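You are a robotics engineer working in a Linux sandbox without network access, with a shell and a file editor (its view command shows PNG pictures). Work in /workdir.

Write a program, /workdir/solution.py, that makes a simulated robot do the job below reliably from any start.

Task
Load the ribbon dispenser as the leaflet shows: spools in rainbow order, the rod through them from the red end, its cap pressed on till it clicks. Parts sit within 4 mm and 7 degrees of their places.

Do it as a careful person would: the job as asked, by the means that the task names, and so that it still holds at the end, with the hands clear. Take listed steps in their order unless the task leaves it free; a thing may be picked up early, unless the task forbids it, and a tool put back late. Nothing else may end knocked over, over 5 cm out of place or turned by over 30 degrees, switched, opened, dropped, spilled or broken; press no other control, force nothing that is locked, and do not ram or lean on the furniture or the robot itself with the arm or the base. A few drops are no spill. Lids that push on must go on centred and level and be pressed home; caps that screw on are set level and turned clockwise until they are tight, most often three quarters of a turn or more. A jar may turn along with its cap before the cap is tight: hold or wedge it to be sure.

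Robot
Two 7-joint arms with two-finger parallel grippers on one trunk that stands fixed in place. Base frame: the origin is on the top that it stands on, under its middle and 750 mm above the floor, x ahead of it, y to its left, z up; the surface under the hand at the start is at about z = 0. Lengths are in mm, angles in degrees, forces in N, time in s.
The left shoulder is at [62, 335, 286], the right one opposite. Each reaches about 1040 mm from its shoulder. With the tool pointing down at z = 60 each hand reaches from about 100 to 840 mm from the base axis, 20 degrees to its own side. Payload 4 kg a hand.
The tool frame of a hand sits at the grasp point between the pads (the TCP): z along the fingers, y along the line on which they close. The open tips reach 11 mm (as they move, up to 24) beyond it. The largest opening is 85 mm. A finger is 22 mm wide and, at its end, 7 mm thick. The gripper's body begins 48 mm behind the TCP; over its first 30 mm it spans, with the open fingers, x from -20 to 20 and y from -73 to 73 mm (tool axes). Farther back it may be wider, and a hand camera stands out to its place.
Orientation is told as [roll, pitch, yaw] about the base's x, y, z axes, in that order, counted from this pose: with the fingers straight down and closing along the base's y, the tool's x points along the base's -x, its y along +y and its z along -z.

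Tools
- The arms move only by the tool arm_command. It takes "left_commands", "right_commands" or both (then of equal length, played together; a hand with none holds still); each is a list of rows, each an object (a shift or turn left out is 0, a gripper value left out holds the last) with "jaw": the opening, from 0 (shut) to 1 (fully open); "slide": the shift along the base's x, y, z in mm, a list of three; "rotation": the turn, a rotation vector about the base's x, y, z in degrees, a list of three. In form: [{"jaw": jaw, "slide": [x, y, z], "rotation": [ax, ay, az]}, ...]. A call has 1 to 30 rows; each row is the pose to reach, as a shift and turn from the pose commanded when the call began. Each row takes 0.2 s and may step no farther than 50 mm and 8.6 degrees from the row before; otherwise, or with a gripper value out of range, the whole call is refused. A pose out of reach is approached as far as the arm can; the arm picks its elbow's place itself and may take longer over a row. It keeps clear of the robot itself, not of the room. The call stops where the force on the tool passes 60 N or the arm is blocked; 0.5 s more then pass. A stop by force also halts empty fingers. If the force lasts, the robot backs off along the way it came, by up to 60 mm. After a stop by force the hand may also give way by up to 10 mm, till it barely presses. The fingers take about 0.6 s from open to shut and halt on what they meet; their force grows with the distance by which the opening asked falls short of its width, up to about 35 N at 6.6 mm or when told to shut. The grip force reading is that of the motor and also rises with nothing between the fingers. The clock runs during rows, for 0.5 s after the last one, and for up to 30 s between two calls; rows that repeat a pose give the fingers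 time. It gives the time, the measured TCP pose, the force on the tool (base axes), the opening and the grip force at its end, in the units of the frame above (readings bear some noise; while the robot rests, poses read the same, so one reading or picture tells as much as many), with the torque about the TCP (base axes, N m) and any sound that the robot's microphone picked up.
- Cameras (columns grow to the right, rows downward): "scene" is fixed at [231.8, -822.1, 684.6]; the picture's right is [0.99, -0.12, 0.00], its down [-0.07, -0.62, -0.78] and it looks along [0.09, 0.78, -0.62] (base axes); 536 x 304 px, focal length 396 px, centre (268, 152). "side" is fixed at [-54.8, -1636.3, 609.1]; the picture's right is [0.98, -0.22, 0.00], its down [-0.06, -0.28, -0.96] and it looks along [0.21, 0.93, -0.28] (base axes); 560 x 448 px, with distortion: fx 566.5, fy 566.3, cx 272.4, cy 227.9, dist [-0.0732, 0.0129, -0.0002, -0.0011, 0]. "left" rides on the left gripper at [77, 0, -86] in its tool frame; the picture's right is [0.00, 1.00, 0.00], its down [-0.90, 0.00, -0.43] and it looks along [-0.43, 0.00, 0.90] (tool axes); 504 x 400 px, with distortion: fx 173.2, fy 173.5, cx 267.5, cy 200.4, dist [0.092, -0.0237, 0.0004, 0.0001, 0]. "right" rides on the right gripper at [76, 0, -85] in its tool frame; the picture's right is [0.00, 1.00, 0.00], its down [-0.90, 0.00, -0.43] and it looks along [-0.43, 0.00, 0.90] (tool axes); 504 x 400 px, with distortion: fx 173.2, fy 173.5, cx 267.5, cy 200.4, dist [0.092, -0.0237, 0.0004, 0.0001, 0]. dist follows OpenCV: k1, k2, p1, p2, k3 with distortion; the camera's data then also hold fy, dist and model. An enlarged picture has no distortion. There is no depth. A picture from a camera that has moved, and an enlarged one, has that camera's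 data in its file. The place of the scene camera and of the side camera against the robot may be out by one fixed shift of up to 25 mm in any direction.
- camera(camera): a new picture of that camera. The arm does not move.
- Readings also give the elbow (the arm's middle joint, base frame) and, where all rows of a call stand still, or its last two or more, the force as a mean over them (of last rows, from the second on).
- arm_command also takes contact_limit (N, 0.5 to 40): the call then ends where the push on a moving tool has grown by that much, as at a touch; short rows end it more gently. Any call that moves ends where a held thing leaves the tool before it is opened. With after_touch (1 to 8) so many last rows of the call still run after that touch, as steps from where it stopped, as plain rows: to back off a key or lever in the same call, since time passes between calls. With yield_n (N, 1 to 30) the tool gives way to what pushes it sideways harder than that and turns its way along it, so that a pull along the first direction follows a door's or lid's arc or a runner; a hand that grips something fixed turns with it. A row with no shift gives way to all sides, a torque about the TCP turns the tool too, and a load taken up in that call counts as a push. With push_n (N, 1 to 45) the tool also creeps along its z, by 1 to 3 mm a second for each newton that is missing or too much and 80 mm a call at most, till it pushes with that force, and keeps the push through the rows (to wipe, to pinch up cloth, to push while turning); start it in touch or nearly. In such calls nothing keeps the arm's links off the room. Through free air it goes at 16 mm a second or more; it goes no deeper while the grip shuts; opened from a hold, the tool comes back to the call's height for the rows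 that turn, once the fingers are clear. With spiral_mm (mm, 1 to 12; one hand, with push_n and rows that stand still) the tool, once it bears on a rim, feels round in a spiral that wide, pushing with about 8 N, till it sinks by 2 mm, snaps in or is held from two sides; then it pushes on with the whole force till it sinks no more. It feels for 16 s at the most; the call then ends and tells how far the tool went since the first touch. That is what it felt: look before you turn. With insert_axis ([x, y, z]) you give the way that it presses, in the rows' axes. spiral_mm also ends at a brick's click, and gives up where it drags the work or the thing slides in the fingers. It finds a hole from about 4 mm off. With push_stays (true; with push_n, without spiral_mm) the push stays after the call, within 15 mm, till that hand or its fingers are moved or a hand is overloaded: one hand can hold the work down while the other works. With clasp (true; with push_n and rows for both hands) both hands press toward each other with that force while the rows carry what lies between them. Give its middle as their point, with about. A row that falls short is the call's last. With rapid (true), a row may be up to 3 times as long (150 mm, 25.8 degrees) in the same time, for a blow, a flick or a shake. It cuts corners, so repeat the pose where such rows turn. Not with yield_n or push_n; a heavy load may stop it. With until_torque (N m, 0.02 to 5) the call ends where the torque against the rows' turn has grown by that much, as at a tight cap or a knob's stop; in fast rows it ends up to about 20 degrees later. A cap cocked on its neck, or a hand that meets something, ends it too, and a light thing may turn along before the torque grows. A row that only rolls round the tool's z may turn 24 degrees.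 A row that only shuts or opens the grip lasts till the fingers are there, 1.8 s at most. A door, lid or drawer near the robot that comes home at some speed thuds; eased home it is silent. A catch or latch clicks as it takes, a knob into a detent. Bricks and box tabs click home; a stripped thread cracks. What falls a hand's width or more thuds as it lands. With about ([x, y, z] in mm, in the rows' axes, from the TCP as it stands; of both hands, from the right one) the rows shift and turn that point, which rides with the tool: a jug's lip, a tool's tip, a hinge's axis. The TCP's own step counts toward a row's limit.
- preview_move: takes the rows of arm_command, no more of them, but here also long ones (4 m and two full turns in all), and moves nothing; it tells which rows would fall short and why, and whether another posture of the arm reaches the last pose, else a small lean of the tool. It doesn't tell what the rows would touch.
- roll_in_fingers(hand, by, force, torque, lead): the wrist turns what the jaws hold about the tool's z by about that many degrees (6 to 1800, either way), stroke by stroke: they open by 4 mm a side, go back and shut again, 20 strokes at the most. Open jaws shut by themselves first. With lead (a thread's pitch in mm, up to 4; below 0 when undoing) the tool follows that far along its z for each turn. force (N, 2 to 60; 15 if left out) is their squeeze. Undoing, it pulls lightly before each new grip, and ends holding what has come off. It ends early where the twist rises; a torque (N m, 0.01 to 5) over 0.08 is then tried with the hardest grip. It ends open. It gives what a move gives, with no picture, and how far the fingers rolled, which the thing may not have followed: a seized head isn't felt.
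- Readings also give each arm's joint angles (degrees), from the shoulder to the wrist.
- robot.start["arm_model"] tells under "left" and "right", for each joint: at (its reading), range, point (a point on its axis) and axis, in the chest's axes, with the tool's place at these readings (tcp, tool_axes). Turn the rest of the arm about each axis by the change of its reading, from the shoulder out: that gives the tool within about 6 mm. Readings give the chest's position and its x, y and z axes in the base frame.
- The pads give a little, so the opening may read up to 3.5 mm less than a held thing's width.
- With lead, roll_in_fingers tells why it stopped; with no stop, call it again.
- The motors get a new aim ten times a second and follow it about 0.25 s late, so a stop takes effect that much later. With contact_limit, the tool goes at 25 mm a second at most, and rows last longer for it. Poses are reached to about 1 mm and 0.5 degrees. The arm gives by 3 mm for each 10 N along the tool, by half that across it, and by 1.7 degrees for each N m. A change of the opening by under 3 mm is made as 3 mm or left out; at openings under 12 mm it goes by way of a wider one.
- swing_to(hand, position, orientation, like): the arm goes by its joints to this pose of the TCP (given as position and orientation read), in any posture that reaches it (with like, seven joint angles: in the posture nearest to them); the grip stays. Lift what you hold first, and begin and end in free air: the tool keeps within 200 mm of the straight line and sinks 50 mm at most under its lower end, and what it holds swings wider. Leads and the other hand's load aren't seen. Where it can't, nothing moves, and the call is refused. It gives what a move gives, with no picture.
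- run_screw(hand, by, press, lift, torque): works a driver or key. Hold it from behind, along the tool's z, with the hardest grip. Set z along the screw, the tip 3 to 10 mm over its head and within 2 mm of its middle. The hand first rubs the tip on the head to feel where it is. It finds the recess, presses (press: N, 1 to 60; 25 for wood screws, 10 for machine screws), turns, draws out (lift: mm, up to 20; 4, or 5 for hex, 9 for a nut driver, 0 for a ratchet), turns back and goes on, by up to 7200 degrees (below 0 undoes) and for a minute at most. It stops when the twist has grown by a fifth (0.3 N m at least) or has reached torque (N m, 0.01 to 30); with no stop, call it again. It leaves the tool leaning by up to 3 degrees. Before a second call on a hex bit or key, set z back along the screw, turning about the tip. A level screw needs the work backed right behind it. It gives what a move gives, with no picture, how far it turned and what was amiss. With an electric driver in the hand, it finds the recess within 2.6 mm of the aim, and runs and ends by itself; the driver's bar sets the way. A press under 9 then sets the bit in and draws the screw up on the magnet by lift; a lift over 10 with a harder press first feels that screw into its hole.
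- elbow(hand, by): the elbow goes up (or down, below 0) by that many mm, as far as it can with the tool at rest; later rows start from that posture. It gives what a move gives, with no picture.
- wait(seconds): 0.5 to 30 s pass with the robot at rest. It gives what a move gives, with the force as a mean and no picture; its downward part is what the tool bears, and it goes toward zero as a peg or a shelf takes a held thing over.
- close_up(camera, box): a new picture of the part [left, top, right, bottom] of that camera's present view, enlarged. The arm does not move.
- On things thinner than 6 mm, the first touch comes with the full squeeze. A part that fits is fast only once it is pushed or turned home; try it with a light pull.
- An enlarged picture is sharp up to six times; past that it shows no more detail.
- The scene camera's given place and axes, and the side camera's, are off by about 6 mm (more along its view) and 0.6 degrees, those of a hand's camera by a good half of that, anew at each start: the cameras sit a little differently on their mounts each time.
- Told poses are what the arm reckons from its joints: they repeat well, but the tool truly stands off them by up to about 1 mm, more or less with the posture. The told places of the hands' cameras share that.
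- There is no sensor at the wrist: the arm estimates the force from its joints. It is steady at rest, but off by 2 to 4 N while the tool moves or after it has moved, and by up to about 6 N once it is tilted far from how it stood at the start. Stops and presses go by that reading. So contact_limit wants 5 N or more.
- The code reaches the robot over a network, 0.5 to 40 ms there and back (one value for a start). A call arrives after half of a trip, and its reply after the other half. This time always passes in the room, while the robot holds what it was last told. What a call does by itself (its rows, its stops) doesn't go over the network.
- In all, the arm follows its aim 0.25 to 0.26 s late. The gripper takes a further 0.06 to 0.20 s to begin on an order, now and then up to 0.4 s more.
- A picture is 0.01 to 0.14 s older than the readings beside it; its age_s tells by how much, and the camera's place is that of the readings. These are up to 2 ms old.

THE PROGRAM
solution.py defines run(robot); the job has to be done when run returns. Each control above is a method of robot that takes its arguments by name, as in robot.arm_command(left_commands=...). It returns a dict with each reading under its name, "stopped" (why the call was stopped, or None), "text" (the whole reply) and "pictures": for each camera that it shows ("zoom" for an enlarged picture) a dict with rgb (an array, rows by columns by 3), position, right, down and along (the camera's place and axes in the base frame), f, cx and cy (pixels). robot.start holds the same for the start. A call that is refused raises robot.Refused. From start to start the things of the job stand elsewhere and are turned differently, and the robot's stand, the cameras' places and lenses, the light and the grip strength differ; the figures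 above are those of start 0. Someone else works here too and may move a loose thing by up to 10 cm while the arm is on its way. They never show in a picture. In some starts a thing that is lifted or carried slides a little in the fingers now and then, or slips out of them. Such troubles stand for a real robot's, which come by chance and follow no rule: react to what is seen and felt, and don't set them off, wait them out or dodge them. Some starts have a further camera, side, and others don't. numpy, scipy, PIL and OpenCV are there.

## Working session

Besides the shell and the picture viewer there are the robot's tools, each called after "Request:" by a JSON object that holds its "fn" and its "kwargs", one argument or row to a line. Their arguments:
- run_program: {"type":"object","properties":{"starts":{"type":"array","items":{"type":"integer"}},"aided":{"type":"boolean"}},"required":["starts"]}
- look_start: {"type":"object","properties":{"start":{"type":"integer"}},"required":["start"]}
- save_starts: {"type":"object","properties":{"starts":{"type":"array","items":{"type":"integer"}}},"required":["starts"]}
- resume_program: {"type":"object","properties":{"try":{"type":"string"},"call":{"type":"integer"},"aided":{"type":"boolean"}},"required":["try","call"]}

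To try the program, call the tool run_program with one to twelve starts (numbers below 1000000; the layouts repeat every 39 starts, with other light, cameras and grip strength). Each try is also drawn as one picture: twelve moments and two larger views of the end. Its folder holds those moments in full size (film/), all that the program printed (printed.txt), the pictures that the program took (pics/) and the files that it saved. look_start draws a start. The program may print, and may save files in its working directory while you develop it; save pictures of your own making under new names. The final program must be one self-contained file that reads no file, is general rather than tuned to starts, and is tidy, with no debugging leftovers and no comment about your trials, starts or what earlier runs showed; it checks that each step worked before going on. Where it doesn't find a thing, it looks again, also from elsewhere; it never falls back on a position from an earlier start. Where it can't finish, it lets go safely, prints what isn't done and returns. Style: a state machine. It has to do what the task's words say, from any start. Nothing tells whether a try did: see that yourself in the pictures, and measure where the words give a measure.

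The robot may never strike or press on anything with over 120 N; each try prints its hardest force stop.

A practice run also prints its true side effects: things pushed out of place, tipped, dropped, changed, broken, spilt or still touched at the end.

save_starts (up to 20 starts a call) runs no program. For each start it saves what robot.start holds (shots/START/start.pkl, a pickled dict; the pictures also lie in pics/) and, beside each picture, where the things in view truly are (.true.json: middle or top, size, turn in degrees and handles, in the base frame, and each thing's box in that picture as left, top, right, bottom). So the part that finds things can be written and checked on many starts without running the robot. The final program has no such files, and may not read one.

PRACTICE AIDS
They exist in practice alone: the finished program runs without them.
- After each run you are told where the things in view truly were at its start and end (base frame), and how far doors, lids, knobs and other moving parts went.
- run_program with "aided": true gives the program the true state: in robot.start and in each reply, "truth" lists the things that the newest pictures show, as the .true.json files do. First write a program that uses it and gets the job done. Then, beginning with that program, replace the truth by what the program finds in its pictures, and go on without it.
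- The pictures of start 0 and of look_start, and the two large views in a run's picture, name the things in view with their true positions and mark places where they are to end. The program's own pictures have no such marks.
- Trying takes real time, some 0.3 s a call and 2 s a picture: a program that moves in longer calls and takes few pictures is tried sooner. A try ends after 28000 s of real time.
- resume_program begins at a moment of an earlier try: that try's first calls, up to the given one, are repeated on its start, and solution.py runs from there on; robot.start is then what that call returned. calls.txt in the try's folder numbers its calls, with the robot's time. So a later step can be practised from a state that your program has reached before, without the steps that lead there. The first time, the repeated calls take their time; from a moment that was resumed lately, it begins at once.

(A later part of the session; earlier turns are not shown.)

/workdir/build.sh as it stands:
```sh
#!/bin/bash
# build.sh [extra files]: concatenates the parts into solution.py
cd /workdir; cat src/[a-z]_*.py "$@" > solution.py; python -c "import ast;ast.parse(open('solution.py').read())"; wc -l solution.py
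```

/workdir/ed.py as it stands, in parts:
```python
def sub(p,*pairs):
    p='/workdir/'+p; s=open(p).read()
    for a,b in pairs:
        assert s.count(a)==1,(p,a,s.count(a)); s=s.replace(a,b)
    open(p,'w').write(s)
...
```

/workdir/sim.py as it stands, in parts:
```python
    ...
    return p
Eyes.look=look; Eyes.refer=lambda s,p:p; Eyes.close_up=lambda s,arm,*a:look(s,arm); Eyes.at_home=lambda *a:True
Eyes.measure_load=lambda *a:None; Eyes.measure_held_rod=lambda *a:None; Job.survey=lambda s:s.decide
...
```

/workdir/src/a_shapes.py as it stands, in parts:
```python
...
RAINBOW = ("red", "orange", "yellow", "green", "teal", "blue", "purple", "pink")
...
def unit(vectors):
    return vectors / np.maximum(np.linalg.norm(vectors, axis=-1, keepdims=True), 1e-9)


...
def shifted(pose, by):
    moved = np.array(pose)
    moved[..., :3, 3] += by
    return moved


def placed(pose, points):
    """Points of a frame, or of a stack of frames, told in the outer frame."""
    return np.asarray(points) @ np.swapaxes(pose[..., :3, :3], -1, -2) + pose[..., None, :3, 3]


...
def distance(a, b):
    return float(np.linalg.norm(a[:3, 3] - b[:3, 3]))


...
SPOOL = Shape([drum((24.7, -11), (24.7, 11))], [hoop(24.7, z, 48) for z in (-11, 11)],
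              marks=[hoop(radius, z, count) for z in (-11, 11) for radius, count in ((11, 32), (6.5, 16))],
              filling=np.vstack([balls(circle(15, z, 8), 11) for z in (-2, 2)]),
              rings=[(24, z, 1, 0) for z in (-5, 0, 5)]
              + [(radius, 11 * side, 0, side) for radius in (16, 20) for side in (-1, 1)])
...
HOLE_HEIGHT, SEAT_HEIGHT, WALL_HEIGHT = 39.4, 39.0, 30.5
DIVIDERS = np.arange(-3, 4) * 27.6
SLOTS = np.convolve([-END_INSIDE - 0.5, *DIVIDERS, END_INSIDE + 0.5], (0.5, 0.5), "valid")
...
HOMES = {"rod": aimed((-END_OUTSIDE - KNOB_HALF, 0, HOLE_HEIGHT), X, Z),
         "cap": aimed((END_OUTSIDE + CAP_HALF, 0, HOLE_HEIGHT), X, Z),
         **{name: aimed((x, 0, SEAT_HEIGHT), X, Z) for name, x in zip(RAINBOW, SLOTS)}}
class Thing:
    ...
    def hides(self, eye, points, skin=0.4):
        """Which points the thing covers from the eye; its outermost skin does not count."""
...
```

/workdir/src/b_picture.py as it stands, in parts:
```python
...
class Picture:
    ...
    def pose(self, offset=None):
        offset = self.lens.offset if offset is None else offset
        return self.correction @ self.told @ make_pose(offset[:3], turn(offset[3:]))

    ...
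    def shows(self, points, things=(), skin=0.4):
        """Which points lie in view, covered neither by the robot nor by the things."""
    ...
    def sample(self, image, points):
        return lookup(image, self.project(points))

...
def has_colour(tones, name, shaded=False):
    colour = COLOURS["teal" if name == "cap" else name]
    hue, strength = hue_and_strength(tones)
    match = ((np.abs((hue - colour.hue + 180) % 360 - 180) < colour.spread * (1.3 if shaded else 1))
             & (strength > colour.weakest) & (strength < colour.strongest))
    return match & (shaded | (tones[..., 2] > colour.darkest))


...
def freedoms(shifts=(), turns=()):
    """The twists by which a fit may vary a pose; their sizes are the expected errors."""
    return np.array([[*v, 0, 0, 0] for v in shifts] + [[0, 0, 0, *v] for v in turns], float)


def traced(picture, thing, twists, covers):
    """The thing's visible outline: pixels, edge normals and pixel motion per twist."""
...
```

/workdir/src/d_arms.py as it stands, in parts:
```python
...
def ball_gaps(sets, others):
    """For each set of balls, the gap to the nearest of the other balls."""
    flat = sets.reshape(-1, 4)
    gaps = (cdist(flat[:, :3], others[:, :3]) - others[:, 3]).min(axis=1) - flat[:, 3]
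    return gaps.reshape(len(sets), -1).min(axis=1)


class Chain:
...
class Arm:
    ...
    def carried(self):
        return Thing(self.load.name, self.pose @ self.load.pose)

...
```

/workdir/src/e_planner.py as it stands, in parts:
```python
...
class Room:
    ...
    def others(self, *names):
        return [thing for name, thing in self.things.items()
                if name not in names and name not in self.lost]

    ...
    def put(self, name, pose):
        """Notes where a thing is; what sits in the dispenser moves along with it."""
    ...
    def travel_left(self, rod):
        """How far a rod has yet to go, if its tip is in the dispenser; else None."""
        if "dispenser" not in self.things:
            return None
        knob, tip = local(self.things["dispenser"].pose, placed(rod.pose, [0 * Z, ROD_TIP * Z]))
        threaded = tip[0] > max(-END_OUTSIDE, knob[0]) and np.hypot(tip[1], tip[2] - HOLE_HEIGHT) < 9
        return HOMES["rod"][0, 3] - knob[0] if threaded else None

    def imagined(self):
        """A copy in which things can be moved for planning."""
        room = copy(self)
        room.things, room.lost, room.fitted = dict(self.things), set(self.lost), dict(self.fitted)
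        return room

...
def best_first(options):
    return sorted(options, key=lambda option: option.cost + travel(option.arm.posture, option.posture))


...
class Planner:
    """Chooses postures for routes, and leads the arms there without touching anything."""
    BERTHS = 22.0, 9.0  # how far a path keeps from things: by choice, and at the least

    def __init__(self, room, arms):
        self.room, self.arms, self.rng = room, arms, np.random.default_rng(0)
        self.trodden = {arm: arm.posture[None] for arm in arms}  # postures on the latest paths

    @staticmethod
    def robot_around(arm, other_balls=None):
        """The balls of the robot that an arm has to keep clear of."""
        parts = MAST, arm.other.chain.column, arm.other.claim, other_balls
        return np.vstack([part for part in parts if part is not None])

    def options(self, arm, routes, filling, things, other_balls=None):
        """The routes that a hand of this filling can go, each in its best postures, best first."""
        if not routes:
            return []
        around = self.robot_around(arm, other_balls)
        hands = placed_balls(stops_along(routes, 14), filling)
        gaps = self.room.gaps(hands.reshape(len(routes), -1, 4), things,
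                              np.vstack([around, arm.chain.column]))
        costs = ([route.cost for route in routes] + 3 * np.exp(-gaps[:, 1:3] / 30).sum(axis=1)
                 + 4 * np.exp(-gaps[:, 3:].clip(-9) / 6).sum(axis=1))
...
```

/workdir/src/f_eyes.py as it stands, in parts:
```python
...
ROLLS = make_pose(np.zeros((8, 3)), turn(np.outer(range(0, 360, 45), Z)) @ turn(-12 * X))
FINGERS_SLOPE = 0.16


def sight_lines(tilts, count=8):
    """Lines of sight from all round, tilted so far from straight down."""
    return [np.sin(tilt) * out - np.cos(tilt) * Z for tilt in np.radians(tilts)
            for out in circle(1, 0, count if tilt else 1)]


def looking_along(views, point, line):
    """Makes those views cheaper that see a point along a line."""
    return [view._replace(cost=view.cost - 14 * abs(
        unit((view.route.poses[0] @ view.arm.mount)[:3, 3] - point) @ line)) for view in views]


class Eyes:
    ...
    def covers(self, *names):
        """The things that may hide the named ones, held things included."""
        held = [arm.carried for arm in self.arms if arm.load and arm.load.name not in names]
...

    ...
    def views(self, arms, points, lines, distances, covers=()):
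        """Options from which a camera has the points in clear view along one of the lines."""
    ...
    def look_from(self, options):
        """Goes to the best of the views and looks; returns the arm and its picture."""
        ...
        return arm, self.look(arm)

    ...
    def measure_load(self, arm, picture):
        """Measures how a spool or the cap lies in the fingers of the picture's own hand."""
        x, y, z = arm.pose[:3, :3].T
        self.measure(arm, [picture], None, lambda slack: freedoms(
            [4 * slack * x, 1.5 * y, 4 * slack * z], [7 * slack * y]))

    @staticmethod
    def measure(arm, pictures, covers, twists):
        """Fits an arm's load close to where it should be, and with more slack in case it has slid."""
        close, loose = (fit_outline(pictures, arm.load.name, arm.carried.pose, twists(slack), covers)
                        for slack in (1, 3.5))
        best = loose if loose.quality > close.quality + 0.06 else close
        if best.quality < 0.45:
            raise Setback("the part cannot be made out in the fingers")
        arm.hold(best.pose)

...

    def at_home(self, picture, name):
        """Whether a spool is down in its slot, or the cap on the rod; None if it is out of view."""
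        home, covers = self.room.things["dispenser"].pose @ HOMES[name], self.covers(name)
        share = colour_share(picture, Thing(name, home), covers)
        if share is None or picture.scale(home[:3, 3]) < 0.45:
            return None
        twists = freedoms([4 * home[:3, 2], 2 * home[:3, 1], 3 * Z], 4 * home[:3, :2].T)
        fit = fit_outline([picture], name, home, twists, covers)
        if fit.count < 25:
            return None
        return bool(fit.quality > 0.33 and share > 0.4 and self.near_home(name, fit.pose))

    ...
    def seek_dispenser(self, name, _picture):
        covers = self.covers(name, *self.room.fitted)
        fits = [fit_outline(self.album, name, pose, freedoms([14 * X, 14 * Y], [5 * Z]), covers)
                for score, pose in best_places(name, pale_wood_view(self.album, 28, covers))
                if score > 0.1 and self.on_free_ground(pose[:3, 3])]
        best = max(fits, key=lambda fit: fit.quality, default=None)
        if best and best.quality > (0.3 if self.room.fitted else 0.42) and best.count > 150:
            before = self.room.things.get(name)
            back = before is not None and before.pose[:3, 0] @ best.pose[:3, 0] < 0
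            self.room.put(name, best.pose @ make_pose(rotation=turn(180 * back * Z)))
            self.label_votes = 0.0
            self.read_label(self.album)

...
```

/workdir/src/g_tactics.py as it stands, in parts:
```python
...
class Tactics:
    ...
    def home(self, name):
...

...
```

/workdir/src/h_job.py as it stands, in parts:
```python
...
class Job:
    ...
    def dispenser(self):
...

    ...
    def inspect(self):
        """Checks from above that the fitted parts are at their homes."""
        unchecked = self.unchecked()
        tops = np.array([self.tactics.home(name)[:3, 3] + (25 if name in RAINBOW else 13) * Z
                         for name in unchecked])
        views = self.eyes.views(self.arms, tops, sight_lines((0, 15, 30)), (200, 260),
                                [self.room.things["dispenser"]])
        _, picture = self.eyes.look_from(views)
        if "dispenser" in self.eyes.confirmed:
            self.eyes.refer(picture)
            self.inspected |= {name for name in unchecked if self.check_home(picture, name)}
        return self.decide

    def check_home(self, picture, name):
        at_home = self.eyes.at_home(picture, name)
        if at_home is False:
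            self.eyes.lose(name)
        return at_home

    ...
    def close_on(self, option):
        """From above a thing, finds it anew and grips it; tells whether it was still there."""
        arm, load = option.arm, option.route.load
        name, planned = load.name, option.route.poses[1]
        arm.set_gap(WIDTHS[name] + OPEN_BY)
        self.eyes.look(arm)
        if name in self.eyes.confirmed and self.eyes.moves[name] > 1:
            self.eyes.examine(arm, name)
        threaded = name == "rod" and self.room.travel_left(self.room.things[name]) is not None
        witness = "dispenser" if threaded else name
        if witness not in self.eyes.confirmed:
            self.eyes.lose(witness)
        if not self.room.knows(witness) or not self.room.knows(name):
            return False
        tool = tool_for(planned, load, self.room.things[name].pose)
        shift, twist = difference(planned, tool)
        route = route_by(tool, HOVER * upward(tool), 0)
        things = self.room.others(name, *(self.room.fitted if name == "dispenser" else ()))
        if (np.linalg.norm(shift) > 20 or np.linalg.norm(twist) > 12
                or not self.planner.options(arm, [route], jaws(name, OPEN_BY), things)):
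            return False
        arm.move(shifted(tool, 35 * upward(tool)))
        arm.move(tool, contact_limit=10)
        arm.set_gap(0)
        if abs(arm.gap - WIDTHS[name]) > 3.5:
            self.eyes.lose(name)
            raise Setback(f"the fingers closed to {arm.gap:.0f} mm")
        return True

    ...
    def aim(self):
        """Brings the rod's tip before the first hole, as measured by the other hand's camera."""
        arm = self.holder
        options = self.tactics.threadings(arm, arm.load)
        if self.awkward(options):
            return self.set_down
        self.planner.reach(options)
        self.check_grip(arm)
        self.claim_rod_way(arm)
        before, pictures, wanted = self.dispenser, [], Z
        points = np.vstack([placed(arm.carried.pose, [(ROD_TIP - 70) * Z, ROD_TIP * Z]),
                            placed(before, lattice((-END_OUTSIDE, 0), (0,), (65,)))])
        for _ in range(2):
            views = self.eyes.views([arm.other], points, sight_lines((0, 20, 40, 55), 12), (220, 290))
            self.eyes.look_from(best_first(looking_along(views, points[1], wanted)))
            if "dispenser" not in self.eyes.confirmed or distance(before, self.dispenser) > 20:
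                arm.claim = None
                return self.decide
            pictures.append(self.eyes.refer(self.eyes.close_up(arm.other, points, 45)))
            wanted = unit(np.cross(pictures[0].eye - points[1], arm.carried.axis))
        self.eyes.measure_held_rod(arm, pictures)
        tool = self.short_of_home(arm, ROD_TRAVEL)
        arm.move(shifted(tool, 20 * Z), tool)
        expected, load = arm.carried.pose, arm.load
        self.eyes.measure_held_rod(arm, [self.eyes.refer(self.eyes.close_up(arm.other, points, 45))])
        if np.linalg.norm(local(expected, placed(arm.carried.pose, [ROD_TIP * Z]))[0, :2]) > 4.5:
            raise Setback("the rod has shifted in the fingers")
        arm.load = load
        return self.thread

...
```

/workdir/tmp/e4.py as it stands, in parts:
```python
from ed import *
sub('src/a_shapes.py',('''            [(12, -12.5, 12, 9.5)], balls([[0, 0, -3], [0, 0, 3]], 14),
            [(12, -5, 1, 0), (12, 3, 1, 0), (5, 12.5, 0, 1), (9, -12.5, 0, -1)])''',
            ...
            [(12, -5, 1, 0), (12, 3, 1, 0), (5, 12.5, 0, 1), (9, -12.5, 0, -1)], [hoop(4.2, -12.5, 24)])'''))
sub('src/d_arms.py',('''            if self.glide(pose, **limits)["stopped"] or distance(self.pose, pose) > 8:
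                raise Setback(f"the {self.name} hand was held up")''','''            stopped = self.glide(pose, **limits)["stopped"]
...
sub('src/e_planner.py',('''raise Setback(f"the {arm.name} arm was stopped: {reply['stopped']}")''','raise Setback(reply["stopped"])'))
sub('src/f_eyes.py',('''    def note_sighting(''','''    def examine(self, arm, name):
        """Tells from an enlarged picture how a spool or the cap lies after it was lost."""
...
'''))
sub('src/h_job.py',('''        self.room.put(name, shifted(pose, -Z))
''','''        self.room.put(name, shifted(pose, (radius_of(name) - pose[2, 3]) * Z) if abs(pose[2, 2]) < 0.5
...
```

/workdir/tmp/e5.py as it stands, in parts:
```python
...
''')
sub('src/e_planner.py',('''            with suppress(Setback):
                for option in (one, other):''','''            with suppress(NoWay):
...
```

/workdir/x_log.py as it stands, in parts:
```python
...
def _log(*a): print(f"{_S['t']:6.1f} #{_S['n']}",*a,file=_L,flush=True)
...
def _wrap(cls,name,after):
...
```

```bash
cd /workdir && export OMP_NUM_THREADS=1 OPENBLAS_NUM_THREADS=1; cat > tmp/mem.sh <<'E'
for n in "$@"; do ./py -c "
import sys,resource,runpy; sys.argv=['sim.py','-s','$n']; runpy.run_path('sim.py',run_name='__main__'); print('peak MB',resource.getrusage(resource.RUSAGE_SELF).ru_maxrss//1024)"; done
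E
bash tmp/mem.sh 34 4 22
cat > tmp/e6.py <<'E'
from ed import *
sub('src/d_arms.py',('''    flat = sets.reshape(-1, 4)
    gaps = (cdist(flat[:, :3], others[:, :3]) - others[:, 3]).min(axis=1) - flat[:, 3]
    return gaps.reshape(len(sets), -1).min(axis=1)
''','''    flat = sets.reshape(-1, 4)
    gaps = [(cdist(batch[:, :3], others[:, :3]) - others[:, 3]).min(axis=1) - batch[:, 3]
            for batch in np.array_split(flat, len(flat) * len(others) // 100_000 + 1)]
    return np.concatenate(gaps).reshape(len(sets), -1).min(axis=1)
'''))
sub('src/f_eyes.py',('''    @staticmethod
    def in_good_view(picture, thing, covers):
        return (len(traced(picture, thing, freedoms([X]), covers)[0]) > 80
                and np.linalg.norm(picture.eye - thing.position) < 480)
''','''    @staticmethod
    def in_good_view(picture, thing, covers):
        """Whether a long thing is near and shows its outline; the dispenser, also across it."""
        _, normals, (motion,) = traced(picture, thing, freedoms([thing.pose[:3, 0]]), covers)
        across = (np.abs((motion * normals).sum(axis=1)) > 0.25).sum()
        return (len(normals) > 80 and (across > 40 or thing.name == "rod")
                and np.linalg.norm(picture.eye - thing.position) < 480)
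'''),
('''        """Measures how a spool or the cap lies in the fingers of the picture's own hand."""
        x, y, z = arm.pose[:3, :3].T
        self.measure(arm, [picture], None, lambda slack: freedoms(
            [4 * slack * x, 1.5 * y, 4 * slack * z], [7 * slack * y]))
''','''        """Measures how a spool or the cap lies in the fingers of the picture's own hand.

        Its distance from the camera can be told only as far as its face is in view.
        """
        jaw, sight = arm.pose[:3, 1], unit(arm.carried.position - picture.eye)
        depth = max(abs(sight @ arm.carried.axis) ** 2, 0.2) * sight
        self.measure(arm, [picture], None, lambda slack: freedoms(
            [4 * slack * np.cross(jaw, sight), 1.5 * jaw, 4 * slack * depth], [7 * slack * jaw]))
'''),
('''                        for slack in (1, 3.5))
        best = loose if loose.quality > close.quality + 0.06 else close''','''                        for slack in (1, 3.5))
        best = loose if loose.quality > close.quality + 0.08 else close'''),
('''    def at_home(self, picture, name):''','''    def rides_high(self, picture, name):
        """Whether a fitted spool's colour shows above the outline that it has in its slot."""
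        spool = self.room.things[name]
        points = placed(shifted(spool.pose, PERCH * Z), SPOOL.paint)
        points = points[picture.shows(points, self.covers(name))
                        & ~spool.hides(picture.eye, 2 * points - picture.eye, -3.5)]
        return len(points) >= 12 and has_colour(picture.sample(picture.tones, points), name).mean() > 0.5

    def at_home(self, picture, name):'''),
('''FINGERS_SLOPE = 0.16
''','''FINGERS_SLOPE = 0.16
PERCH = 11.0  # how much too high a spool sits that is caught on a divider
'''),
('''        if best and best.quality > (0.3 if self.room.fitted else 0.42) and best.count > 150:
''','''        if best and best.quality > (0.3 if self.room.fitted else 0.42) and best.count > 150 and any(
                self.in_good_view(picture, Thing(name, best.pose), covers) for picture in self.album):
'''))
sub('src/h_job.py',('''        """Checks from above that the fitted parts are at their homes."""''','''        """Checks that the fitted parts are at their homes, if it can be from the side."""'''),
('''        views = self.eyes.views(self.arms, tops, sight_lines((0, 15, 30)), (200, 260),
                                [self.room.things["dispenser"]])
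        _, picture = self.eyes.look_from(views)
''','''        views = self.eyes.views(self.arms, tops, sight_lines((0, 20, 38), 12), (200, 260),
                                [self.room.things["dispenser"]])
        _, picture = self.eyes.look_from(looking_along(views, tops.mean(axis=0), self.dispenser[:3, 1]))
'''),
('''        at_home = self.eyes.at_home(picture, name)
''','''        """Tells whether a part is at its home, and notes it as loose if it is seen not to be."""
        if "rod" not in self.room.fitted and self.eyes.rides_high(picture, name):
            self.room.put(name, shifted(self.tactics.home(name), PERCH * Z))
            return False
        at_home = self.eyes.at_home(picture, name)
'''),
('''self.eyes.look_from(best_first(looking_along(views, points[1], wanted)))''','''self.eyes.look_from(looking_along(views, points[1], wanted))'''),
('''        threaded = name == "rod" and self.room.travel_left(self.room.things[name]) is not None
        witness = "dispenser" if threaded else name
''','''        witness = "dispenser" if name not in self.eyes.confirmed and self.room.lodged(name) else name
'''))
sub('src/f_eyes.py',('''    return [view._replace(cost=view.cost - 14 * abs(
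        unit((view.route.poses[0] @ view.arm.mount)[:3, 3] - point) @ line)) for view in views]
''','''    sights = [unit((view.route.poses[0] @ view.arm.mount)[:3, 3] - point) for view in views]
    return best_first(view._replace(cost=view.cost - 14 * abs(sight @ line))
                      for view, sight in zip(views, sights))
'''))
sub('src/e_planner.py',('''    def imagined(self):''','''    def lodged(self, name):
        """Whether a part sticks in the dispenser, so that it is where the dispenser is."""
        if name == "rod":
            return self.travel_left(self.things[name]) is not None
        return name in RAINBOW and distance(self.things[name].pose,
                                            self.things["dispenser"].pose @ HOMES[name]) < 2 * PERCH

    def imagined(self):'''))
sub('src/f_eyes.py',('''PERCH = 11.0  # how much too high a spool sits that is caught on a divider
''',''))
sub('src/a_shapes.py',('''DIVIDERS = np''','''PERCH = 11.0  # how much too high a spool sits that is caught on a divider
DIVIDERS = np'''))
E
./py tmp/e6.py; grep -n "travel_left(self.room.things" src/*.py; sed -i 's/Eyes.at_home=lambda \*a:True/Eyes.at_home=lambda *a:True; Eyes.rides_high=lambda *a:False/' sim.py; bash tmp/mem.sh 34 4 22
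```

```text
34 t=110 cpu=13 relocate:rod [left 90] [right 135] | 
peak MB 617
4 t=101 cpu=8 [left 90] [right 135] | 
peak MB 663
22 t=94 cpu=6 [left 90] [right 135] | 
peak MB 780
src/f_eyes.py:409:        left = self.room.travel_left(self.room.things["rod"])
src/h_job.py:376:        slack = max(self.room.travel_left(self.room.things["rod"]), 0)
34 t=122 cpu=16 relocate:rod [left 90] [right 135] | 
peak MB 218
4 t=101 cpu=8 [left 90] [right 135] | 
peak MB 177
22 t=103 cpu=7 [left 90] [right 135] | 
peak MB 177
```

```bash
cd /workdir && cat >> x_log.py <<'E'
    import resource; print('peak MB',resource.getrusage(resource.RUSAGE_SELF).ru_maxrss//1024,resource.getrlimit(resource.RLIMIT_AS),resource.getrlimit(resource.RLIMIT_CPU),resource.getrlimit(resource.RLIMIT_DATA))
_wrap(Eyes,'rides_high',lambda s,r,p,n:r and _log('  ! RIDES HIGH',n))
E
./build.sh devtools.py x_log.py
```

```text
2530 solution.py
```

Request:
{"fn": "run_program", "kwargs": {
  "starts": [34,24,25,26,28,29,30,31,32,33,35,36],
  "aided": true
}}

```text
start 34: the program ran to its end; ended at 384 s after 193 calls; force stops 0; side effects: none; picture: runs/018_start34/film.png
truly, at the start (base frame, mm): ribbon dispenser middle [187.0, -188.0, 29.0], turned -135.0 degrees; red spool middle [408.0, -327.0, 11.0], turned -5.0 degrees; orange spool middle [199.0, -22.0, 11.0], turned 79.0 degrees; yellow spool middle [507.0, -405.0, 11.0], turned 127.0 degrees; green spool middle [340.0, 175.0, 11.0], turned 64.0 degrees; teal spool middle [313.0, 311.0, 11.0], turned -38.0 degrees; blue spool middle [225.0, -285.0, 11.0], turned -107.0 degrees; purple spool middle [218.0, 182.0, 11.0], turned 56.0 degrees; pink spool middle [315.0, -223.0, 11.0], turned 139.0 degrees; wooden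 rod middle [432.0, -93.0, 28.0], turned -171.0 degrees; end cap middle [209.0, -391.0, 13.0], turned -28.0 degrees; rod rest middle [429.0, -78.0, 15.0], turned -81.0 degrees; leaflet middle [627.0, -60.0, 133.0], turned -81.0 degrees; flameless candle middle [501.0, -709.0, 32.0], turned -79.0 degrees
truly, at the end (base frame, mm): ribbon dispenser middle [190.0, -186.0, 29.0], turned -135.0 degrees; red spool middle [257.0, -117.0, 39.0], turned -45.0 degrees; orange spool middle [157.0, -83.0, 11.0], turned 68.0 degrees; yellow spool middle [507.0, -405.0, 11.0], turned 127.0 degrees; green spool middle [340.0, 175.0, 11.0], turned 64.0 degrees; teal spool middle [313.0, 311.0, 11.0], turned -38.0 degrees; blue spool middle [225.0, -285.0, 11.0], turned -107.0 degrees; purple spool middle [218.0, 182.0, 11.0], turned 56.0 degrees; pink spool middle [315.0, -223.0, 11.0], turned 139.0 degrees; wooden rod middle [432.0, -93.0, 28.0], turned -171.0 degrees; end cap middle [209.0, -391.0, 13.0], turned -28.0 degrees; rod rest middle [429.0, -78.0, 15.0], turned -81.0 degrees
seat (orange): stopped (left hand): the held thing left the tool; the commanded pose is now the measured one
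Not done: orange, yellow, green, teal, blue, purple, pink, rod, cap
t=384 calls=193 wall=366
peak MB 366 (-1, -1) (-1, -1) (-1, -1)

start 24: the program ran to its end; ended at 442 s after 263 calls; force stops 0; side effects: none; picture: runs/018_start24/film.png
truly, at the start (base frame, mm): ribbon dispenser middle [494.0, 98.0, 29.0], turned -164.0 degrees; red spool middle [410.0, 218.0, 11.0], turned 65.0 degrees; orange spool middle [889.0, 180.0, 11.0], turned -134.0 degrees; yellow spool middle [111.0, 8.0, 11.0], turned 160.0 degrees; green spool middle [752.0, 312.0, 11.0], turned 117.0 degrees; teal spool middle [936.0, 95.0, 11.0], turned 26.0 degrees; blue spool middle [228.0, -94.0, 11.0], turned -74.0 degrees; purple spool middle [704.0, 140.0, 11.0], turned -67.0 degrees; pink spool middle [268.0, 4.0, 11.0], turned 107.0 degrees; wooden rod middle [526.0, -14.0, 28.0], turned 106.0 degrees; end cap middle [330.0, 173.0, 13.0], turned 118.0 degrees; leaflet middle [580.0, -204.0, 133.0], turned -164.0 degrees; rod rest middle [540.0, -9.0, 15.0], turned -164.0 degrees
truly, at the end (base frame, mm): ribbon dispenser middle [496.0, 99.0, 29.0], turned -164.0 degrees; red spool middle [590.0, 125.0, 39.0], turned 106.0 degrees; orange spool middle [563.0, 118.0, 39.0], turned 106.0 degrees; yellow spool middle [536.0, 110.0, 39.0], turned 106.0 degrees; green spool middle [510.0, 103.0, 39.0], turned 106.0 degrees; teal spool middle [483.0, 95.0, 39.0], turned -74.0 degrees; blue spool middle [456.0, 87.0, 39.0], turned -74.0 degrees; purple spool middle [429.0, 80.0, 39.0], turned -74.0 degrees; pink spool middle [403.0, 73.0, 39.0], turned -74.0 degrees; wooden rod middle [501.0, 100.0, 39.0], turned -74.0 degrees; end cap middle [367.0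, 62.0, 39.0], turned -74.0 degrees; rod rest middle [540.0, -10.0, 15.0], turned -164.0 degrees; leaflet middle [580.0, -204.0, 133.0], turned -164.0 degrees
fetch (green): stopped in row 4 (left hand): the held thing left the tool; the commanded pose is now the measured one
Done: the spools are in rainbow order, the rod is through them and its cap is on.
t=442 calls=261 wall=402
peak MB 277 (-1, -1) (-1, -1) (-1, -1)

start 25: the program ran to its end; ended at 515 s after 290 calls; force stops 0; side effects: none; picture: runs/018_start25/film.png
truly, at the start (base frame, mm): ribbon dispenser middle [268.0, -148.0, 29.0], turned -85.0 degrees; red spool middle [394.0, -377.0, 11.0], turned -129.0 degrees; orange spool middle [303.0, 238.0, 11.0], turned -48.0 degrees; yellow spool middle [234.0, -487.0, 11.0], turned -69.0 degrees; green spool middle [169.0, 22.0, 11.0], turned -169.0 degrees; teal spool middle [155.0, 149.0, 11.0], turned 135.0 degrees; blue spool middle [299.0, -563.0, 11.0], turned -166.0 degrees; purple spool middle [324.0, 41.0, 11.0], turned -105.0 degrees; pink spool middle [463.0, -463.0, 11.0], turned 121.0 degrees; wooden rod middle [383.0, -137.0, 28.0], turned -175.0 degrees; end cap middle [166.0, -290.0, 13.0], turned 135.0 degrees; leaflet middle [580.0, -119.0, 133.0], turned -85.0 degrees; rod rest middle [381.0, -122.0, 15.0], turned -85.0 degrees; flameless candle middle [465.0, -815.0, 32.0], turned -79.0 degrees
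truly, at the end (base frame, mm): ribbon dispenser middle [266.0, -162.0, 29.0], turned -83.0 degrees; red spool middle [254.0, -67.0, 39.0], turned -173.0 degrees; orange spool middle [258.0, -94.0, 39.0], turned 7.0 degrees; yellow spool middle [261.0, -121.0, 39.0], turned 7.0 degrees; green spool middle [265.0, -149.0, 39.0], turned -173.0 degrees; teal spool middle [268.0, -175.0, 39.0], turned -173.0 degrees; blue spool middle [271.0, -203.0, 39.0], turned -173.0 degrees; purple spool middle [275.0, -229.0, 40.0], turned -173.0 degrees; pink spool middle [278.0, -257.0, 39.0], turned -173.0 degrees; wooden rod middle [265.0, -157.0, 39.0], turned -173.0 degrees; end cap middle [282.0, -295.0, 39.0], turned -173.0 degrees; rod rest middle [381.0, -122.0, 15.0], turned -84.0 degrees; leaflet middle [580.0, -119.0, 133.0], turned -85.0 degrees
fetch (yellow): stopped in row 4 (left hand): the held thing left the tool; the commanded pose is now the measured one
thread (rod): the rod's tip was caught
Done: the spools are in rainbow order, the rod is through them and its cap is on.
t=515 calls=288 wall=469
peak MB 281 (-1, -1) (-1, -1) (-1, -1)

start 26: the program ran to its end; ended at 628 s after 309 calls; force stops 0; side effects: none; picture: runs/018_start26/film.png
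truly, at the start (base frame, mm): ribbon dispenser middle [494.0, 119.0, 29.0], turned -162.0 degrees; red spool middle [254.0, 94.0, 11.0], turned -120.0 degrees; orange spool middle [772.0, 166.0, 11.0], turned 27.0 degrees; yellow spool middle [78.0, 94.0, 11.0], turned -75.0 degrees; green spool middle [396.0, 216.0, 11.0], turned 131.0 degrees; teal spool middle [820.0, 91.0, 11.0], turned -170.0 degrees; blue spool middle [271.0, 253.0, 11.0], turned -20.0 degrees; purple spool middle [638.0, 272.0, 11.0], turned -150.0 degrees; pink spool middle [176.0, -58.0, 11.0], turned -146.0 degrees; wooden rod middle [530.0, 9.0, 28.0], turned 108.0 degrees; end cap middle [314.0, 128.0, 13.0], turned -4.0 degrees; rod rest middle [544.0, 14.0, 15.0], turned -162.0 degrees; leaflet middle [592.0, -180.0, 133.0], turned -162.0 degrees
truly, at the end (base frame, mm): ribbon dispenser middle [494.0, 119.0, 29.0], turned -162.0 degrees; red spool middle [586.0, 149.0, 39.0], turned -72.0 degrees; orange spool middle [560.0, 140.0, 39.0], turned -72.0 degrees; yellow spool middle [534.0, 132.0, 40.0], turned -72.0 degrees; green spool middle [507.0, 123.0, 39.0], turned 108.0 degrees; teal spool middle [482.0, 115.0, 40.0], turned 108.0 degrees; blue spool middle [455.0, 106.0, 39.0], turned -72.0 degrees; purple spool middle [329.0, 6.0, 33.0], turned 133.0 degrees; pink spool middle [316.0, -2.0, 11.0], turned 19.0 degrees; wooden rod middle [530.0, 9.0, 28.0], turned 108.0 degrees; end cap middle [314.0, 128.0, 13.0], turned -4.0 degrees; candle cup middle [-163.0, 22.0, 9.0], turned -169.0 degrees; corner post middle [-266.0, 28.0, 80.0], turned -169.0 degrees; corner post middle [-254.0, -31.0, 80.0], turned -79.0 degrees; corner post middle [-325.0, 16.0, 80.0], turned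 -169.0 degrees; post board middle [-290.0, -8.0, 11.0], turned -169.0 degrees
seat (pink): the spool does not go down into its slot
seat (pink): the dispenser is not in sight
Not done: pink, rod, cap
t=628 calls=302 wall=562
peak MB 288 (-1, -1) (-1, -1) (-1, -1)

start 28: the program ran to its end; ended at 217 s after 128 calls; force stops 0; side effects: none; picture: runs/018_start28/film.png
truly, at the start (base frame, mm): ribbon dispenser middle [250.0, -73.0, 29.0], turned 124.0 degrees; red spool middle [374.0, -284.0, 11.0], turned 130.0 degrees; orange spool middle [309.0, 213.0, 11.0], turned -159.0 degrees; yellow spool middle [151.0, -263.0, 11.0], turned -10.0 degrees; green spool middle [241.0, 123.0, 11.0], turned 8.0 degrees; teal spool middle [451.0, 356.0, 11.0], turned 27.0 degrees; blue spool middle [238.0, -217.0, 11.0], turned -156.0 degrees; purple spool middle [110.0, 201.0, 11.0], turned 84.0 degrees; pink spool middle [586.0, -285.0, 11.0], turned 117.0 degrees; wooden rod middle [435.0, -18.0, 28.0], turned -162.0 degrees; end cap middle [415.0, -212.0, 13.0], turned -88.0 degrees; leaflet middle [624.0, 43.0, 133.0], turned -72.0 degrees; rod rest middle [430.0, -4.0, 15.0], turned -72.0 degrees
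truly, at the end (base frame, mm): ribbon dispenser middle [250.0, -73.0, 29.0], turned 124.0 degrees; red spool middle [371.0, -227.0, 11.0], turned 138.0 degrees; orange spool middle [309.0, 213.0, 11.0], turned -159.0 degrees; yellow spool middle [151.0, -263.0, 11.0], turned -10.0 degrees; green spool middle [241.0, 123.0, 11.0], turned 8.0 degrees; teal spool middle [451.0, 356.0, 11.0], turned 27.0 degrees; blue spool middle [238.0, -217.0, 11.0], turned -156.0 degrees; purple spool middle [110.0, 201.0, 11.0], turned 84.0 degrees; pink spool middle [586.0, -285.0, 11.0], turned 117.0 degrees; wooden rod middle [435.0, -18.0, 28.0], turned -162.0 degrees; end cap middle [415.0, -212.0, 13.0], turned -88.0 degrees; rod rest middle [430.0, -4.0, 15.0], turned -72.0 degrees; flameless candle middle [501.0, -639.0, 32.0], turned -79.0 degrees; leaflet middle [624.0, 43.0, 133.0], turned -72.0 degrees; corner post middle [456.0, -749.0, 80.0], turned 11.0 degrees; candle cup middle [402.0, -658.0, 9.0], turned -79.0 degrees
fetch (red): the fingers closed to 0 mm
Not done: red, orange, yellow, green, teal, blue, purple, pink, rod, cap
t=217 calls=128 wall=182
peak MB 264 (-1, -1) (-1, -1) (-1, -1)

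start 29: the program ran to its end; ended at 519 s after 313 calls; force stops 0; side effects: none; picture: runs/018_start29/film.png
truly, at the start (base frame, mm): ribbon dispenser middle [334.0, -157.0, 29.0], turned -78.0 degrees; red spool middle [541.0, -350.0, 11.0], turned -59.0 degrees; orange spool middle [474.0, 230.0, 11.0], turned -23.0 degrees; yellow spool middle [277.0, -334.0, 11.0], turned -66.0 degrees; green spool middle [154.0, 25.0, 11.0], turned 164.0 degrees; teal spool middle [147.0, 196.0, 11.0], turned 6.0 degrees; blue spool middle [442.0, -329.0, 11.0], turned -10.0 degrees; purple spool middle [327.0, 136.0, 11.0], turned -20.0 degrees; pink spool middle [385.0, -551.0, 11.0], turned 41.0 degrees; wooden rod middle [447.0, -133.0, 28.0], turned -168.0 degrees; end cap middle [381.0, -452.0, 13.0], turned 95.0 degrees; rod rest middle [443.0, -119.0, 15.0], turned -78.0 degrees; flameless candle middle [500.0, -780.0, 32.0], turned -79.0 degrees; leaflet middle [641.0, -92.0, 133.0], turned -78.0 degrees; candle cup middle [402.0, -799.0, 9.0], turned -79.0 degrees; corner post middle [456.0, -891.0, 80.0], turned 11.0 degrees
truly, at the end (base frame, mm): ribbon dispenser middle [332.0, -152.0, 29.0], turned -77.0 degrees; red spool middle [311.0, -58.0, 39.0], turned 13.0 degrees; orange spool middle [317.0, -85.0, 39.0], turned -167.0 degrees; yellow spool middle [323.0, -112.0, 39.0], turned -167.0 degrees; green spool middle [329.0, -139.0, 39.0], turned -167.0 degrees; teal spool middle [335.0, -165.0, 40.0], turned -167.0 degrees; blue spool middle [341.0, -192.0, 40.0], turned -167.0 degrees; purple spool middle [347.0, -219.0, 39.0], turned -167.0 degrees; pink spool middle [354.0, -246.0, 39.0], turned 13.0 degrees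; wooden rod middle [330.0, -146.0, 39.0], turned -167.0 degrees; end cap middle [362.0, -282.0, 39.0], turned 13.0 degrees; rod rest middle [443.0, -119.0, 15.0], turned -78.0 degrees; leaflet middle [641.0, -92.0, 133.0], turned -78.0 degrees; burner cap middle [288.0, 686.0, 185.0], turned -79.0 degrees
seat (red): the spool does not go down into its slot
seat (red): the spool does not go down into its slot
Done: the spools are in rainbow order, the rod is through them and its cap is on.
t=519 calls=306 wall=478
peak MB 282 (-1, -1) (-1, -1) (-1, -1)

start 30: the program ran to its end; ended at 477 s after 286 calls; force stops 0; side effects: none; picture: runs/018_start30/film.png
truly, at the start (base frame, mm): ribbon dispenser middle [325.0, -83.0, 29.0], turned -74.0 degrees; red spool middle [199.0, -205.0, 11.0], turned -58.0 degrees; orange spool middle [117.0, 234.0, 11.0], turned 73.0 degrees; yellow spool middle [360.0, -435.0, 11.0], turned 125.0 degrees; green spool middle [176.0, 50.0, 11.0], turned -45.0 degrees; teal spool middle [234.0, 173.0, 11.0], turned -115.0 degrees; blue spool middle [279.0, -249.0, 11.0], turned 158.0 degrees; purple spool middle [332.0, 288.0, 11.0], turned -4.0 degrees; pink spool middle [458.0, -330.0, 11.0], turned 43.0 degrees; wooden rod middle [437.0, -52.0, 28.0], turned -164.0 degrees; end cap middle [378.0, -301.0, 13.0], turned -20.0 degrees; leaflet middle [627.0, 1.0, 133.0], turned -74.0 degrees; rod rest middle [432.0, -38.0, 15.0], turned -74.0 degrees; flameless candle middle [501.0, -709.0, 32.0], turned -79.0 degrees; candle cup middle [403.0, -729.0, 9.0], turned -79.0 degrees; corner post middle [456.0, -820.0, 80.0], turned 11.0 degrees
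truly, at the end (base frame, mm): ribbon dispenser middle [326.0, -99.0, 29.0], turned -73.0 degrees; red spool middle [297.0, -8.0, 39.0], turned 17.0 degrees; orange spool middle [306.0, -34.0, 39.0], turned -163.0 degrees; yellow spool middle [314.0, -60.0, 39.0], turned -163.0 degrees; green spool middle [322.0, -87.0, 39.0], turned 17.0 degrees; teal spool middle [330.0, -112.0, 39.0], turned 17.0 degrees; blue spool middle [338.0, -138.0, 39.0], turned 17.0 degrees; purple spool middle [347.0, -166.0, 39.0], turned -163.0 degrees; pink spool middle [355.0, -192.0, 39.0], turned 17.0 degrees; wooden rod middle [324.0, -94.0, 39.0], turned -163.0 degrees; end cap middle [366.0, -227.0, 39.0], turned -163.0 degrees; rod rest middle [432.0, -38.0, 15.0], turned -74.0 degrees; leaflet middle [627.0, 1.0, 133.0], turned -74.0 degrees; flameless candle middle [501.0, -709.0, 32.0], turned -79.0 degrees; candle cup middle [403.0, -729.0, 9.0], turned -79.0 degrees; corner post middle [456.0, -820.0, 80.0], turned 11.0 degrees
seat (orange): stopped (left hand): the held thing left the tool; the commanded pose is now the measured one
thread (rod): the rod's tip was caught
Done: the spools are in rainbow order, the rod is through them and its cap is on.
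t=477 calls=283 wall=474
peak MB 291 (-1, -1) (-1, -1) (-1, -1)

start 31: the program ran to its end; ended at 496 s after 297 calls; force stops 0; side effects: none; picture: runs/018_start31/film.png
truly, at the start (base frame, mm): ribbon dispenser middle [312.0, -156.0, 29.0], turned -79.0 degrees; red spool middle [365.0, -567.0, 11.0], turned 118.0 degrees; orange spool middle [444.0, 137.0, 11.0], turned 88.0 degrees; yellow spool middle [252.0, -530.0, 11.0], turned -131.0 degrees; green spool middle [196.0, 1.0, 11.0], turned 62.0 degrees; teal spool middle [242.0, 89.0, 11.0], turned 42.0 degrees; blue spool middle [252.0, -315.0, 11.0], turned 129.0 degrees; purple spool middle [237.0, 207.0, 11.0], turned 135.0 degrees; pink spool middle [411.0, -410.0, 11.0], turned -97.0 degrees; wooden rod middle [425.0, -134.0, 28.0], turned -169.0 degrees; end cap middle [92.0, -177.0, 13.0], turned -22.0 degrees; flameless candle middle [500.0, -780.0, 32.0], turned -79.0 degrees; rod rest middle [422.0, -120.0, 15.0], turned -79.0 degrees; corner post middle [456.0, -891.0, 80.0], turned 11.0 degrees; candle cup middle [402.0, -799.0, 9.0], turned -79.0 degrees; leaflet middle [620.0, -97.0, 133.0], turned -79.0 degrees
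truly, at the end (base frame, mm): ribbon dispenser middle [313.0, -154.0, 29.0], turned -80.0 degrees; red spool middle [297.0, -60.0, 39.0], turned -170.0 degrees; orange spool middle [302.0, -87.0, 39.0], turned 10.0 degrees; yellow spool middle [306.0, -114.0, 39.0], turned -170.0 degrees; green spool middle [311.0, -141.0, 39.0], turned 10.0 degrees; teal spool middle [316.0, -168.0, 39.0], turned -170.0 degrees; blue spool middle [320.0, -196.0, 40.0], turned 10.0 degrees; purple spool middle [325.0, -222.0, 39.0], turned 10.0 degrees; pink spool middle [330.0, -249.0, 40.0], turned 10.0 degrees; wooden rod middle [312.0, -149.0, 39.0], turned -170.0 degrees; end cap middle [336.0, -287.0, 39.0], turned 10.0 degrees; rod rest middle [422.0, -120.0, 15.0], turned -79.0 degrees; leaflet middle [620.0, -97.0, 133.0], turned -79.0 degrees; flameless candle middle [500.0, -780.0, 32.0], turned -79.0 degrees
seat (green): the part cannot be made out in the fingers
brace (cap): stopped (right hand): the held thing left the tool; the commanded pose is now the measured one
Done: the spools are in rainbow order, the rod is through them and its cap is on.
t=496 calls=292 wall=457
peak MB 279 (-1, -1) (-1, -1) (-1, -1)

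start 32: the program ran to its end; ended at 452 s after 262 calls; force stops 0; side effects: none; picture: runs/018_start32/film.png
truly, at the start (base frame, mm): ribbon dispenser middle [330.0, -141.0, 29.0], turned -79.0 degrees; red spool middle [264.0, -420.0, 11.0], turned -51.0 degrees; orange spool middle [342.0, 211.0, 11.0], turned 160.0 degrees; yellow spool middle [398.0, -561.0, 11.0], turned 16.0 degrees; green spool middle [326.0, 91.0, 11.0], turned 43.0 degrees; teal spool middle [408.0, 115.0, 11.0], turned 142.0 degrees; blue spool middle [204.0, -254.0, 11.0], turned -170.0 degrees; purple spool middle [211.0, 163.0, 11.0], turned -78.0 degrees; pink spool middle [525.0, -341.0, 11.0], turned 141.0 degrees; wooden rod middle [444.0, -119.0, 28.0], turned -169.0 degrees; end cap middle [436.0, -402.0, 13.0], turned -96.0 degrees; leaflet middle [638.0, -81.0, 133.0], turned -79.0 degrees; rod rest middle [440.0, -104.0, 15.0], turned -79.0 degrees
truly, at the end (base frame, mm): ribbon dispenser middle [327.0, -144.0, 29.0], turned -77.0 degrees; red spool middle [305.0, -51.0, 39.0], turned 13.0 degrees; orange spool middle [311.0, -78.0, 39.0], turned -167.0 degrees; yellow spool middle [318.0, -105.0, 39.0], turned 13.0 degrees; green spool middle [324.0, -132.0, 40.0], turned 13.0 degrees; teal spool middle [330.0, -158.0, 40.0], turned 13.0 degrees; blue spool middle [336.0, -185.0, 39.0], turned -167.0 degrees; purple spool middle [343.0, -212.0, 39.0], turned 13.0 degrees; pink spool middle [349.0, -239.0, 39.0], turned -167.0 degrees; wooden rod middle [326.0, -139.0, 39.0], turned -167.0 degrees; end cap middle [358.0, -275.0, 39.0], turned -167.0 degrees; rod rest middle [441.0, -104.0, 15.0], turned -79.0 degrees; leaflet middle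 [638.0, -81.0, 133.0], turned -79.0 degrees; burner cap middle [288.0, 686.0, 185.0], turned -79.0 degrees
Done: the spools are in rainbow order, the rod is through them and its cap is on.
t=452 calls=259 wall=424
peak MB 274 (-1, -1) (-1, -1) (-1, -1)

start 33: the program ran to its end; ended at 443 s after 184 calls; force stops 0; side effects: none; picture: runs/018_start33/film.png
truly, at the start (base frame, mm): ribbon dispenser middle [504.0, 105.0, 29.0], turned -166.0 degrees; red spool middle [102.0, 120.0, 11.0], turned -152.0 degrees; orange spool middle [735.0, 372.0, 11.0], turned 10.0 degrees; yellow spool middle [127.0, -43.0, 11.0], turned 139.0 degrees; green spool middle [613.0, 286.0, 11.0], turned -154.0 degrees; teal spool middle [710.0, 100.0, 11.0], turned -157.0 degrees; blue spool middle [203.0, 324.0, 11.0], turned 60.0 degrees; purple spool middle [799.0, 148.0, 11.0], turned 137.0 degrees; pink spool middle [278.0, 109.0, 11.0], turned 137.0 degrees; wooden rod middle [531.0, -8.0, 28.0], turned 104.0 degrees; end cap middle [303.0, 41.0, 13.0], turned 132.0 degrees; leaflet middle [579.0, -200.0, 133.0], turned -166.0 degrees; rod rest middle [546.0, -4.0, 15.0], turned -166.0 degrees
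truly, at the end (base frame, mm): ribbon dispenser middle [514.0, 178.0, 29.0], turned -165.0 degrees; red spool middle [608.0, 204.0, 40.0], turned -80.0 degrees; orange spool middle [731.0, 333.0, 11.0], turned 20.0 degrees; yellow spool middle [127.0, -43.0, 11.0], turned 139.0 degrees; green spool middle [613.0, 286.0, 11.0], turned -154.0 degrees; teal spool middle [710.0, 100.0, 11.0], turned -157.0 degrees; blue spool middle [203.0, 324.0, 11.0], turned 60.0 degrees; purple spool middle [799.0, 148.0, 11.0], turned 137.0 degrees; pink spool middle [278.0, 109.0, 11.0], turned 137.0 degrees; wooden rod middle [531.0, -8.0, 28.0], turned 104.0 degrees; rod rest middle [546.0, -4.0, 15.0], turned -166.0 degrees
seat (orange): stopped (left hand): the held thing left the tool; the commanded pose is now the measured one
Not done: orange, yellow, green, teal, blue, purple, pink, rod, cap
t=443 calls=182 wall=355
peak MB 328 (-1, -1) (-1, -1) (-1, -1)

start 35: the program ran to its end; ended at 591 s after 315 calls; force stops 0; side effects: none; picture: runs/018_start35/film.png
truly, at the start (base frame, mm): ribbon dispenser middle [276.0, -125.0, 29.0], turned -76.0 degrees; red spool middle [229.0, -343.0, 11.0], turned 56.0 degrees; orange spool middle [402.0, 169.0, 11.0], turned 120.0 degrees; yellow spool middle [216.0, -441.0, 11.0], turned 58.0 degrees; green spool middle [195.0, 128.0, 11.0], turned -83.0 degrees; teal spool middle [256.0, 201.0, 11.0], turned -91.0 degrees; blue spool middle [392.0, -425.0, 11.0], turned -38.0 degrees; purple spool middle [327.0, 88.0, 11.0], turned 64.0 degrees; pink spool middle [555.0, -395.0, 11.0], turned 7.0 degrees; wooden rod middle [388.0, -98.0, 28.0], turned -166.0 degrees; end cap middle [448.0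, -347.0, 13.0], turned 106.0 degrees; rod rest middle [384.0, -83.0, 15.0], turned -76.0 degrees; leaflet middle [581.0, -51.0, 133.0], turned -76.0 degrees; flameless candle middle [465.0, -745.0, 32.0], turned -79.0 degrees; candle cup middle [367.0, -764.0, 9.0], turned -79.0 degrees
truly, at the end (base frame, mm): ribbon dispenser middle [275.0, -126.0, 29.0], turned -77.0 degrees; red spool middle [253.0, -33.0, 39.0], turned -167.0 degrees; orange spool middle [259.0, -60.0, 39.0], turned -167.0 degrees; yellow spool middle [266.0, -87.0, 39.0], turned -167.0 degrees; green spool middle [272.0, -113.0, 40.0], turned -167.0 degrees; teal spool middle [279.0, -140.0, 39.0], turned 13.0 degrees; blue spool middle [285.0, -167.0, 39.0], turned -167.0 degrees; purple spool middle [292.0, -194.0, 39.0], turned 13.0 degrees; pink spool middle [298.0, -221.0, 39.0], turned -167.0 degrees; wooden rod middle [274.0, -121.0, 39.0], turned -167.0 degrees; end cap middle [306.0, -257.0, 39.0], turned 14.0 degrees; rod rest middle [384.0, -83.0, 15.0], turned -76.0 degrees; leaflet middle [581.0, -51.0, 133.0], turned -76.0 degrees
seat (green): stopped (left hand): the held thing left the tool; the commanded pose is now the measured one
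seat (pink): stopped (right hand): the held thing left the tool; the commanded pose is now the measured one
Done: the spools are in rainbow order, the rod is through them and its cap is on.
t=591 calls=312 wall=514
peak MB 294 (-1, -1) (-1, -1) (-1, -1)

start 36: the program ran to its end; ended at 418 s after 244 calls; force stops 0; side effects: none; picture: runs/018_start36/film.png
truly, at the start (base frame, mm): ribbon dispenser middle [295.0, -35.0, 29.0], turned -79.0 degrees; red spool middle [406.0, -380.0, 11.0], turned -27.0 degrees; orange spool middle [221.0, 197.0, 11.0], turned -118.0 degrees; yellow spool middle [326.0, -311.0, 11.0], turned -34.0 degrees; green spool middle [137.0, 63.0, 11.0], turned 111.0 degrees; teal spool middle [293.0, 372.0, 11.0], turned -97.0 degrees; blue spool middle [216.0, -339.0, 11.0], turned -102.0 degrees; purple spool middle [363.0, 282.0, 11.0], turned 109.0 degrees; pink spool middle [398.0, -211.0, 11.0], turned -79.0 degrees; wooden rod middle [409.0, -13.0, 28.0], turned -169.0 degrees; end cap middle [138.0, -118.0, 13.0], turned -157.0 degrees; leaflet middle [603.0, 25.0, 133.0], turned -79.0 degrees; rod rest middle [405.0, 2.0, 15.0], turned -79.0 degrees; flameless candle middle [465.0, -674.0, 32.0], turned -79.0 degrees
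truly, at the end (base frame, mm): ribbon dispenser middle [295.0, -33.0, 29.0], turned -79.0 degrees; red spool middle [276.0, 61.0, 39.0], turned 11.0 degrees; orange spool middle [281.0, 34.0, 39.0], turned -169.0 degrees; yellow spool middle [287.0, 7.0, 39.0], turned 11.0 degrees; green spool middle [292.0, -20.0, 40.0], turned -169.0 degrees; teal spool middle [298.0, -48.0, 39.0], turned 11.0 degrees; blue spool middle [303.0, -75.0, 39.0], turned 11.0 degrees; purple spool middle [308.0, -102.0, 39.0], turned 11.0 degrees; pink spool middle [314.0, -129.0, 39.0], turned 11.0 degrees; wooden rod middle [294.0, -28.0, 39.0], turned -169.0 degrees; end cap middle [321.0, -165.0, 39.0], turned -169.0 degrees; rod rest middle [405.0, 2.0, 15.0], turned -79.0 degrees; leaflet middle [603.0, 25.0, 133.0], turned -79.0 degrees
Done: the spools are in rainbow order, the rod is through them and its cap is on.
t=418 calls=242 wall=383
peak MB 275 (-1, -1) (-1, -1) (-1, -1)
```

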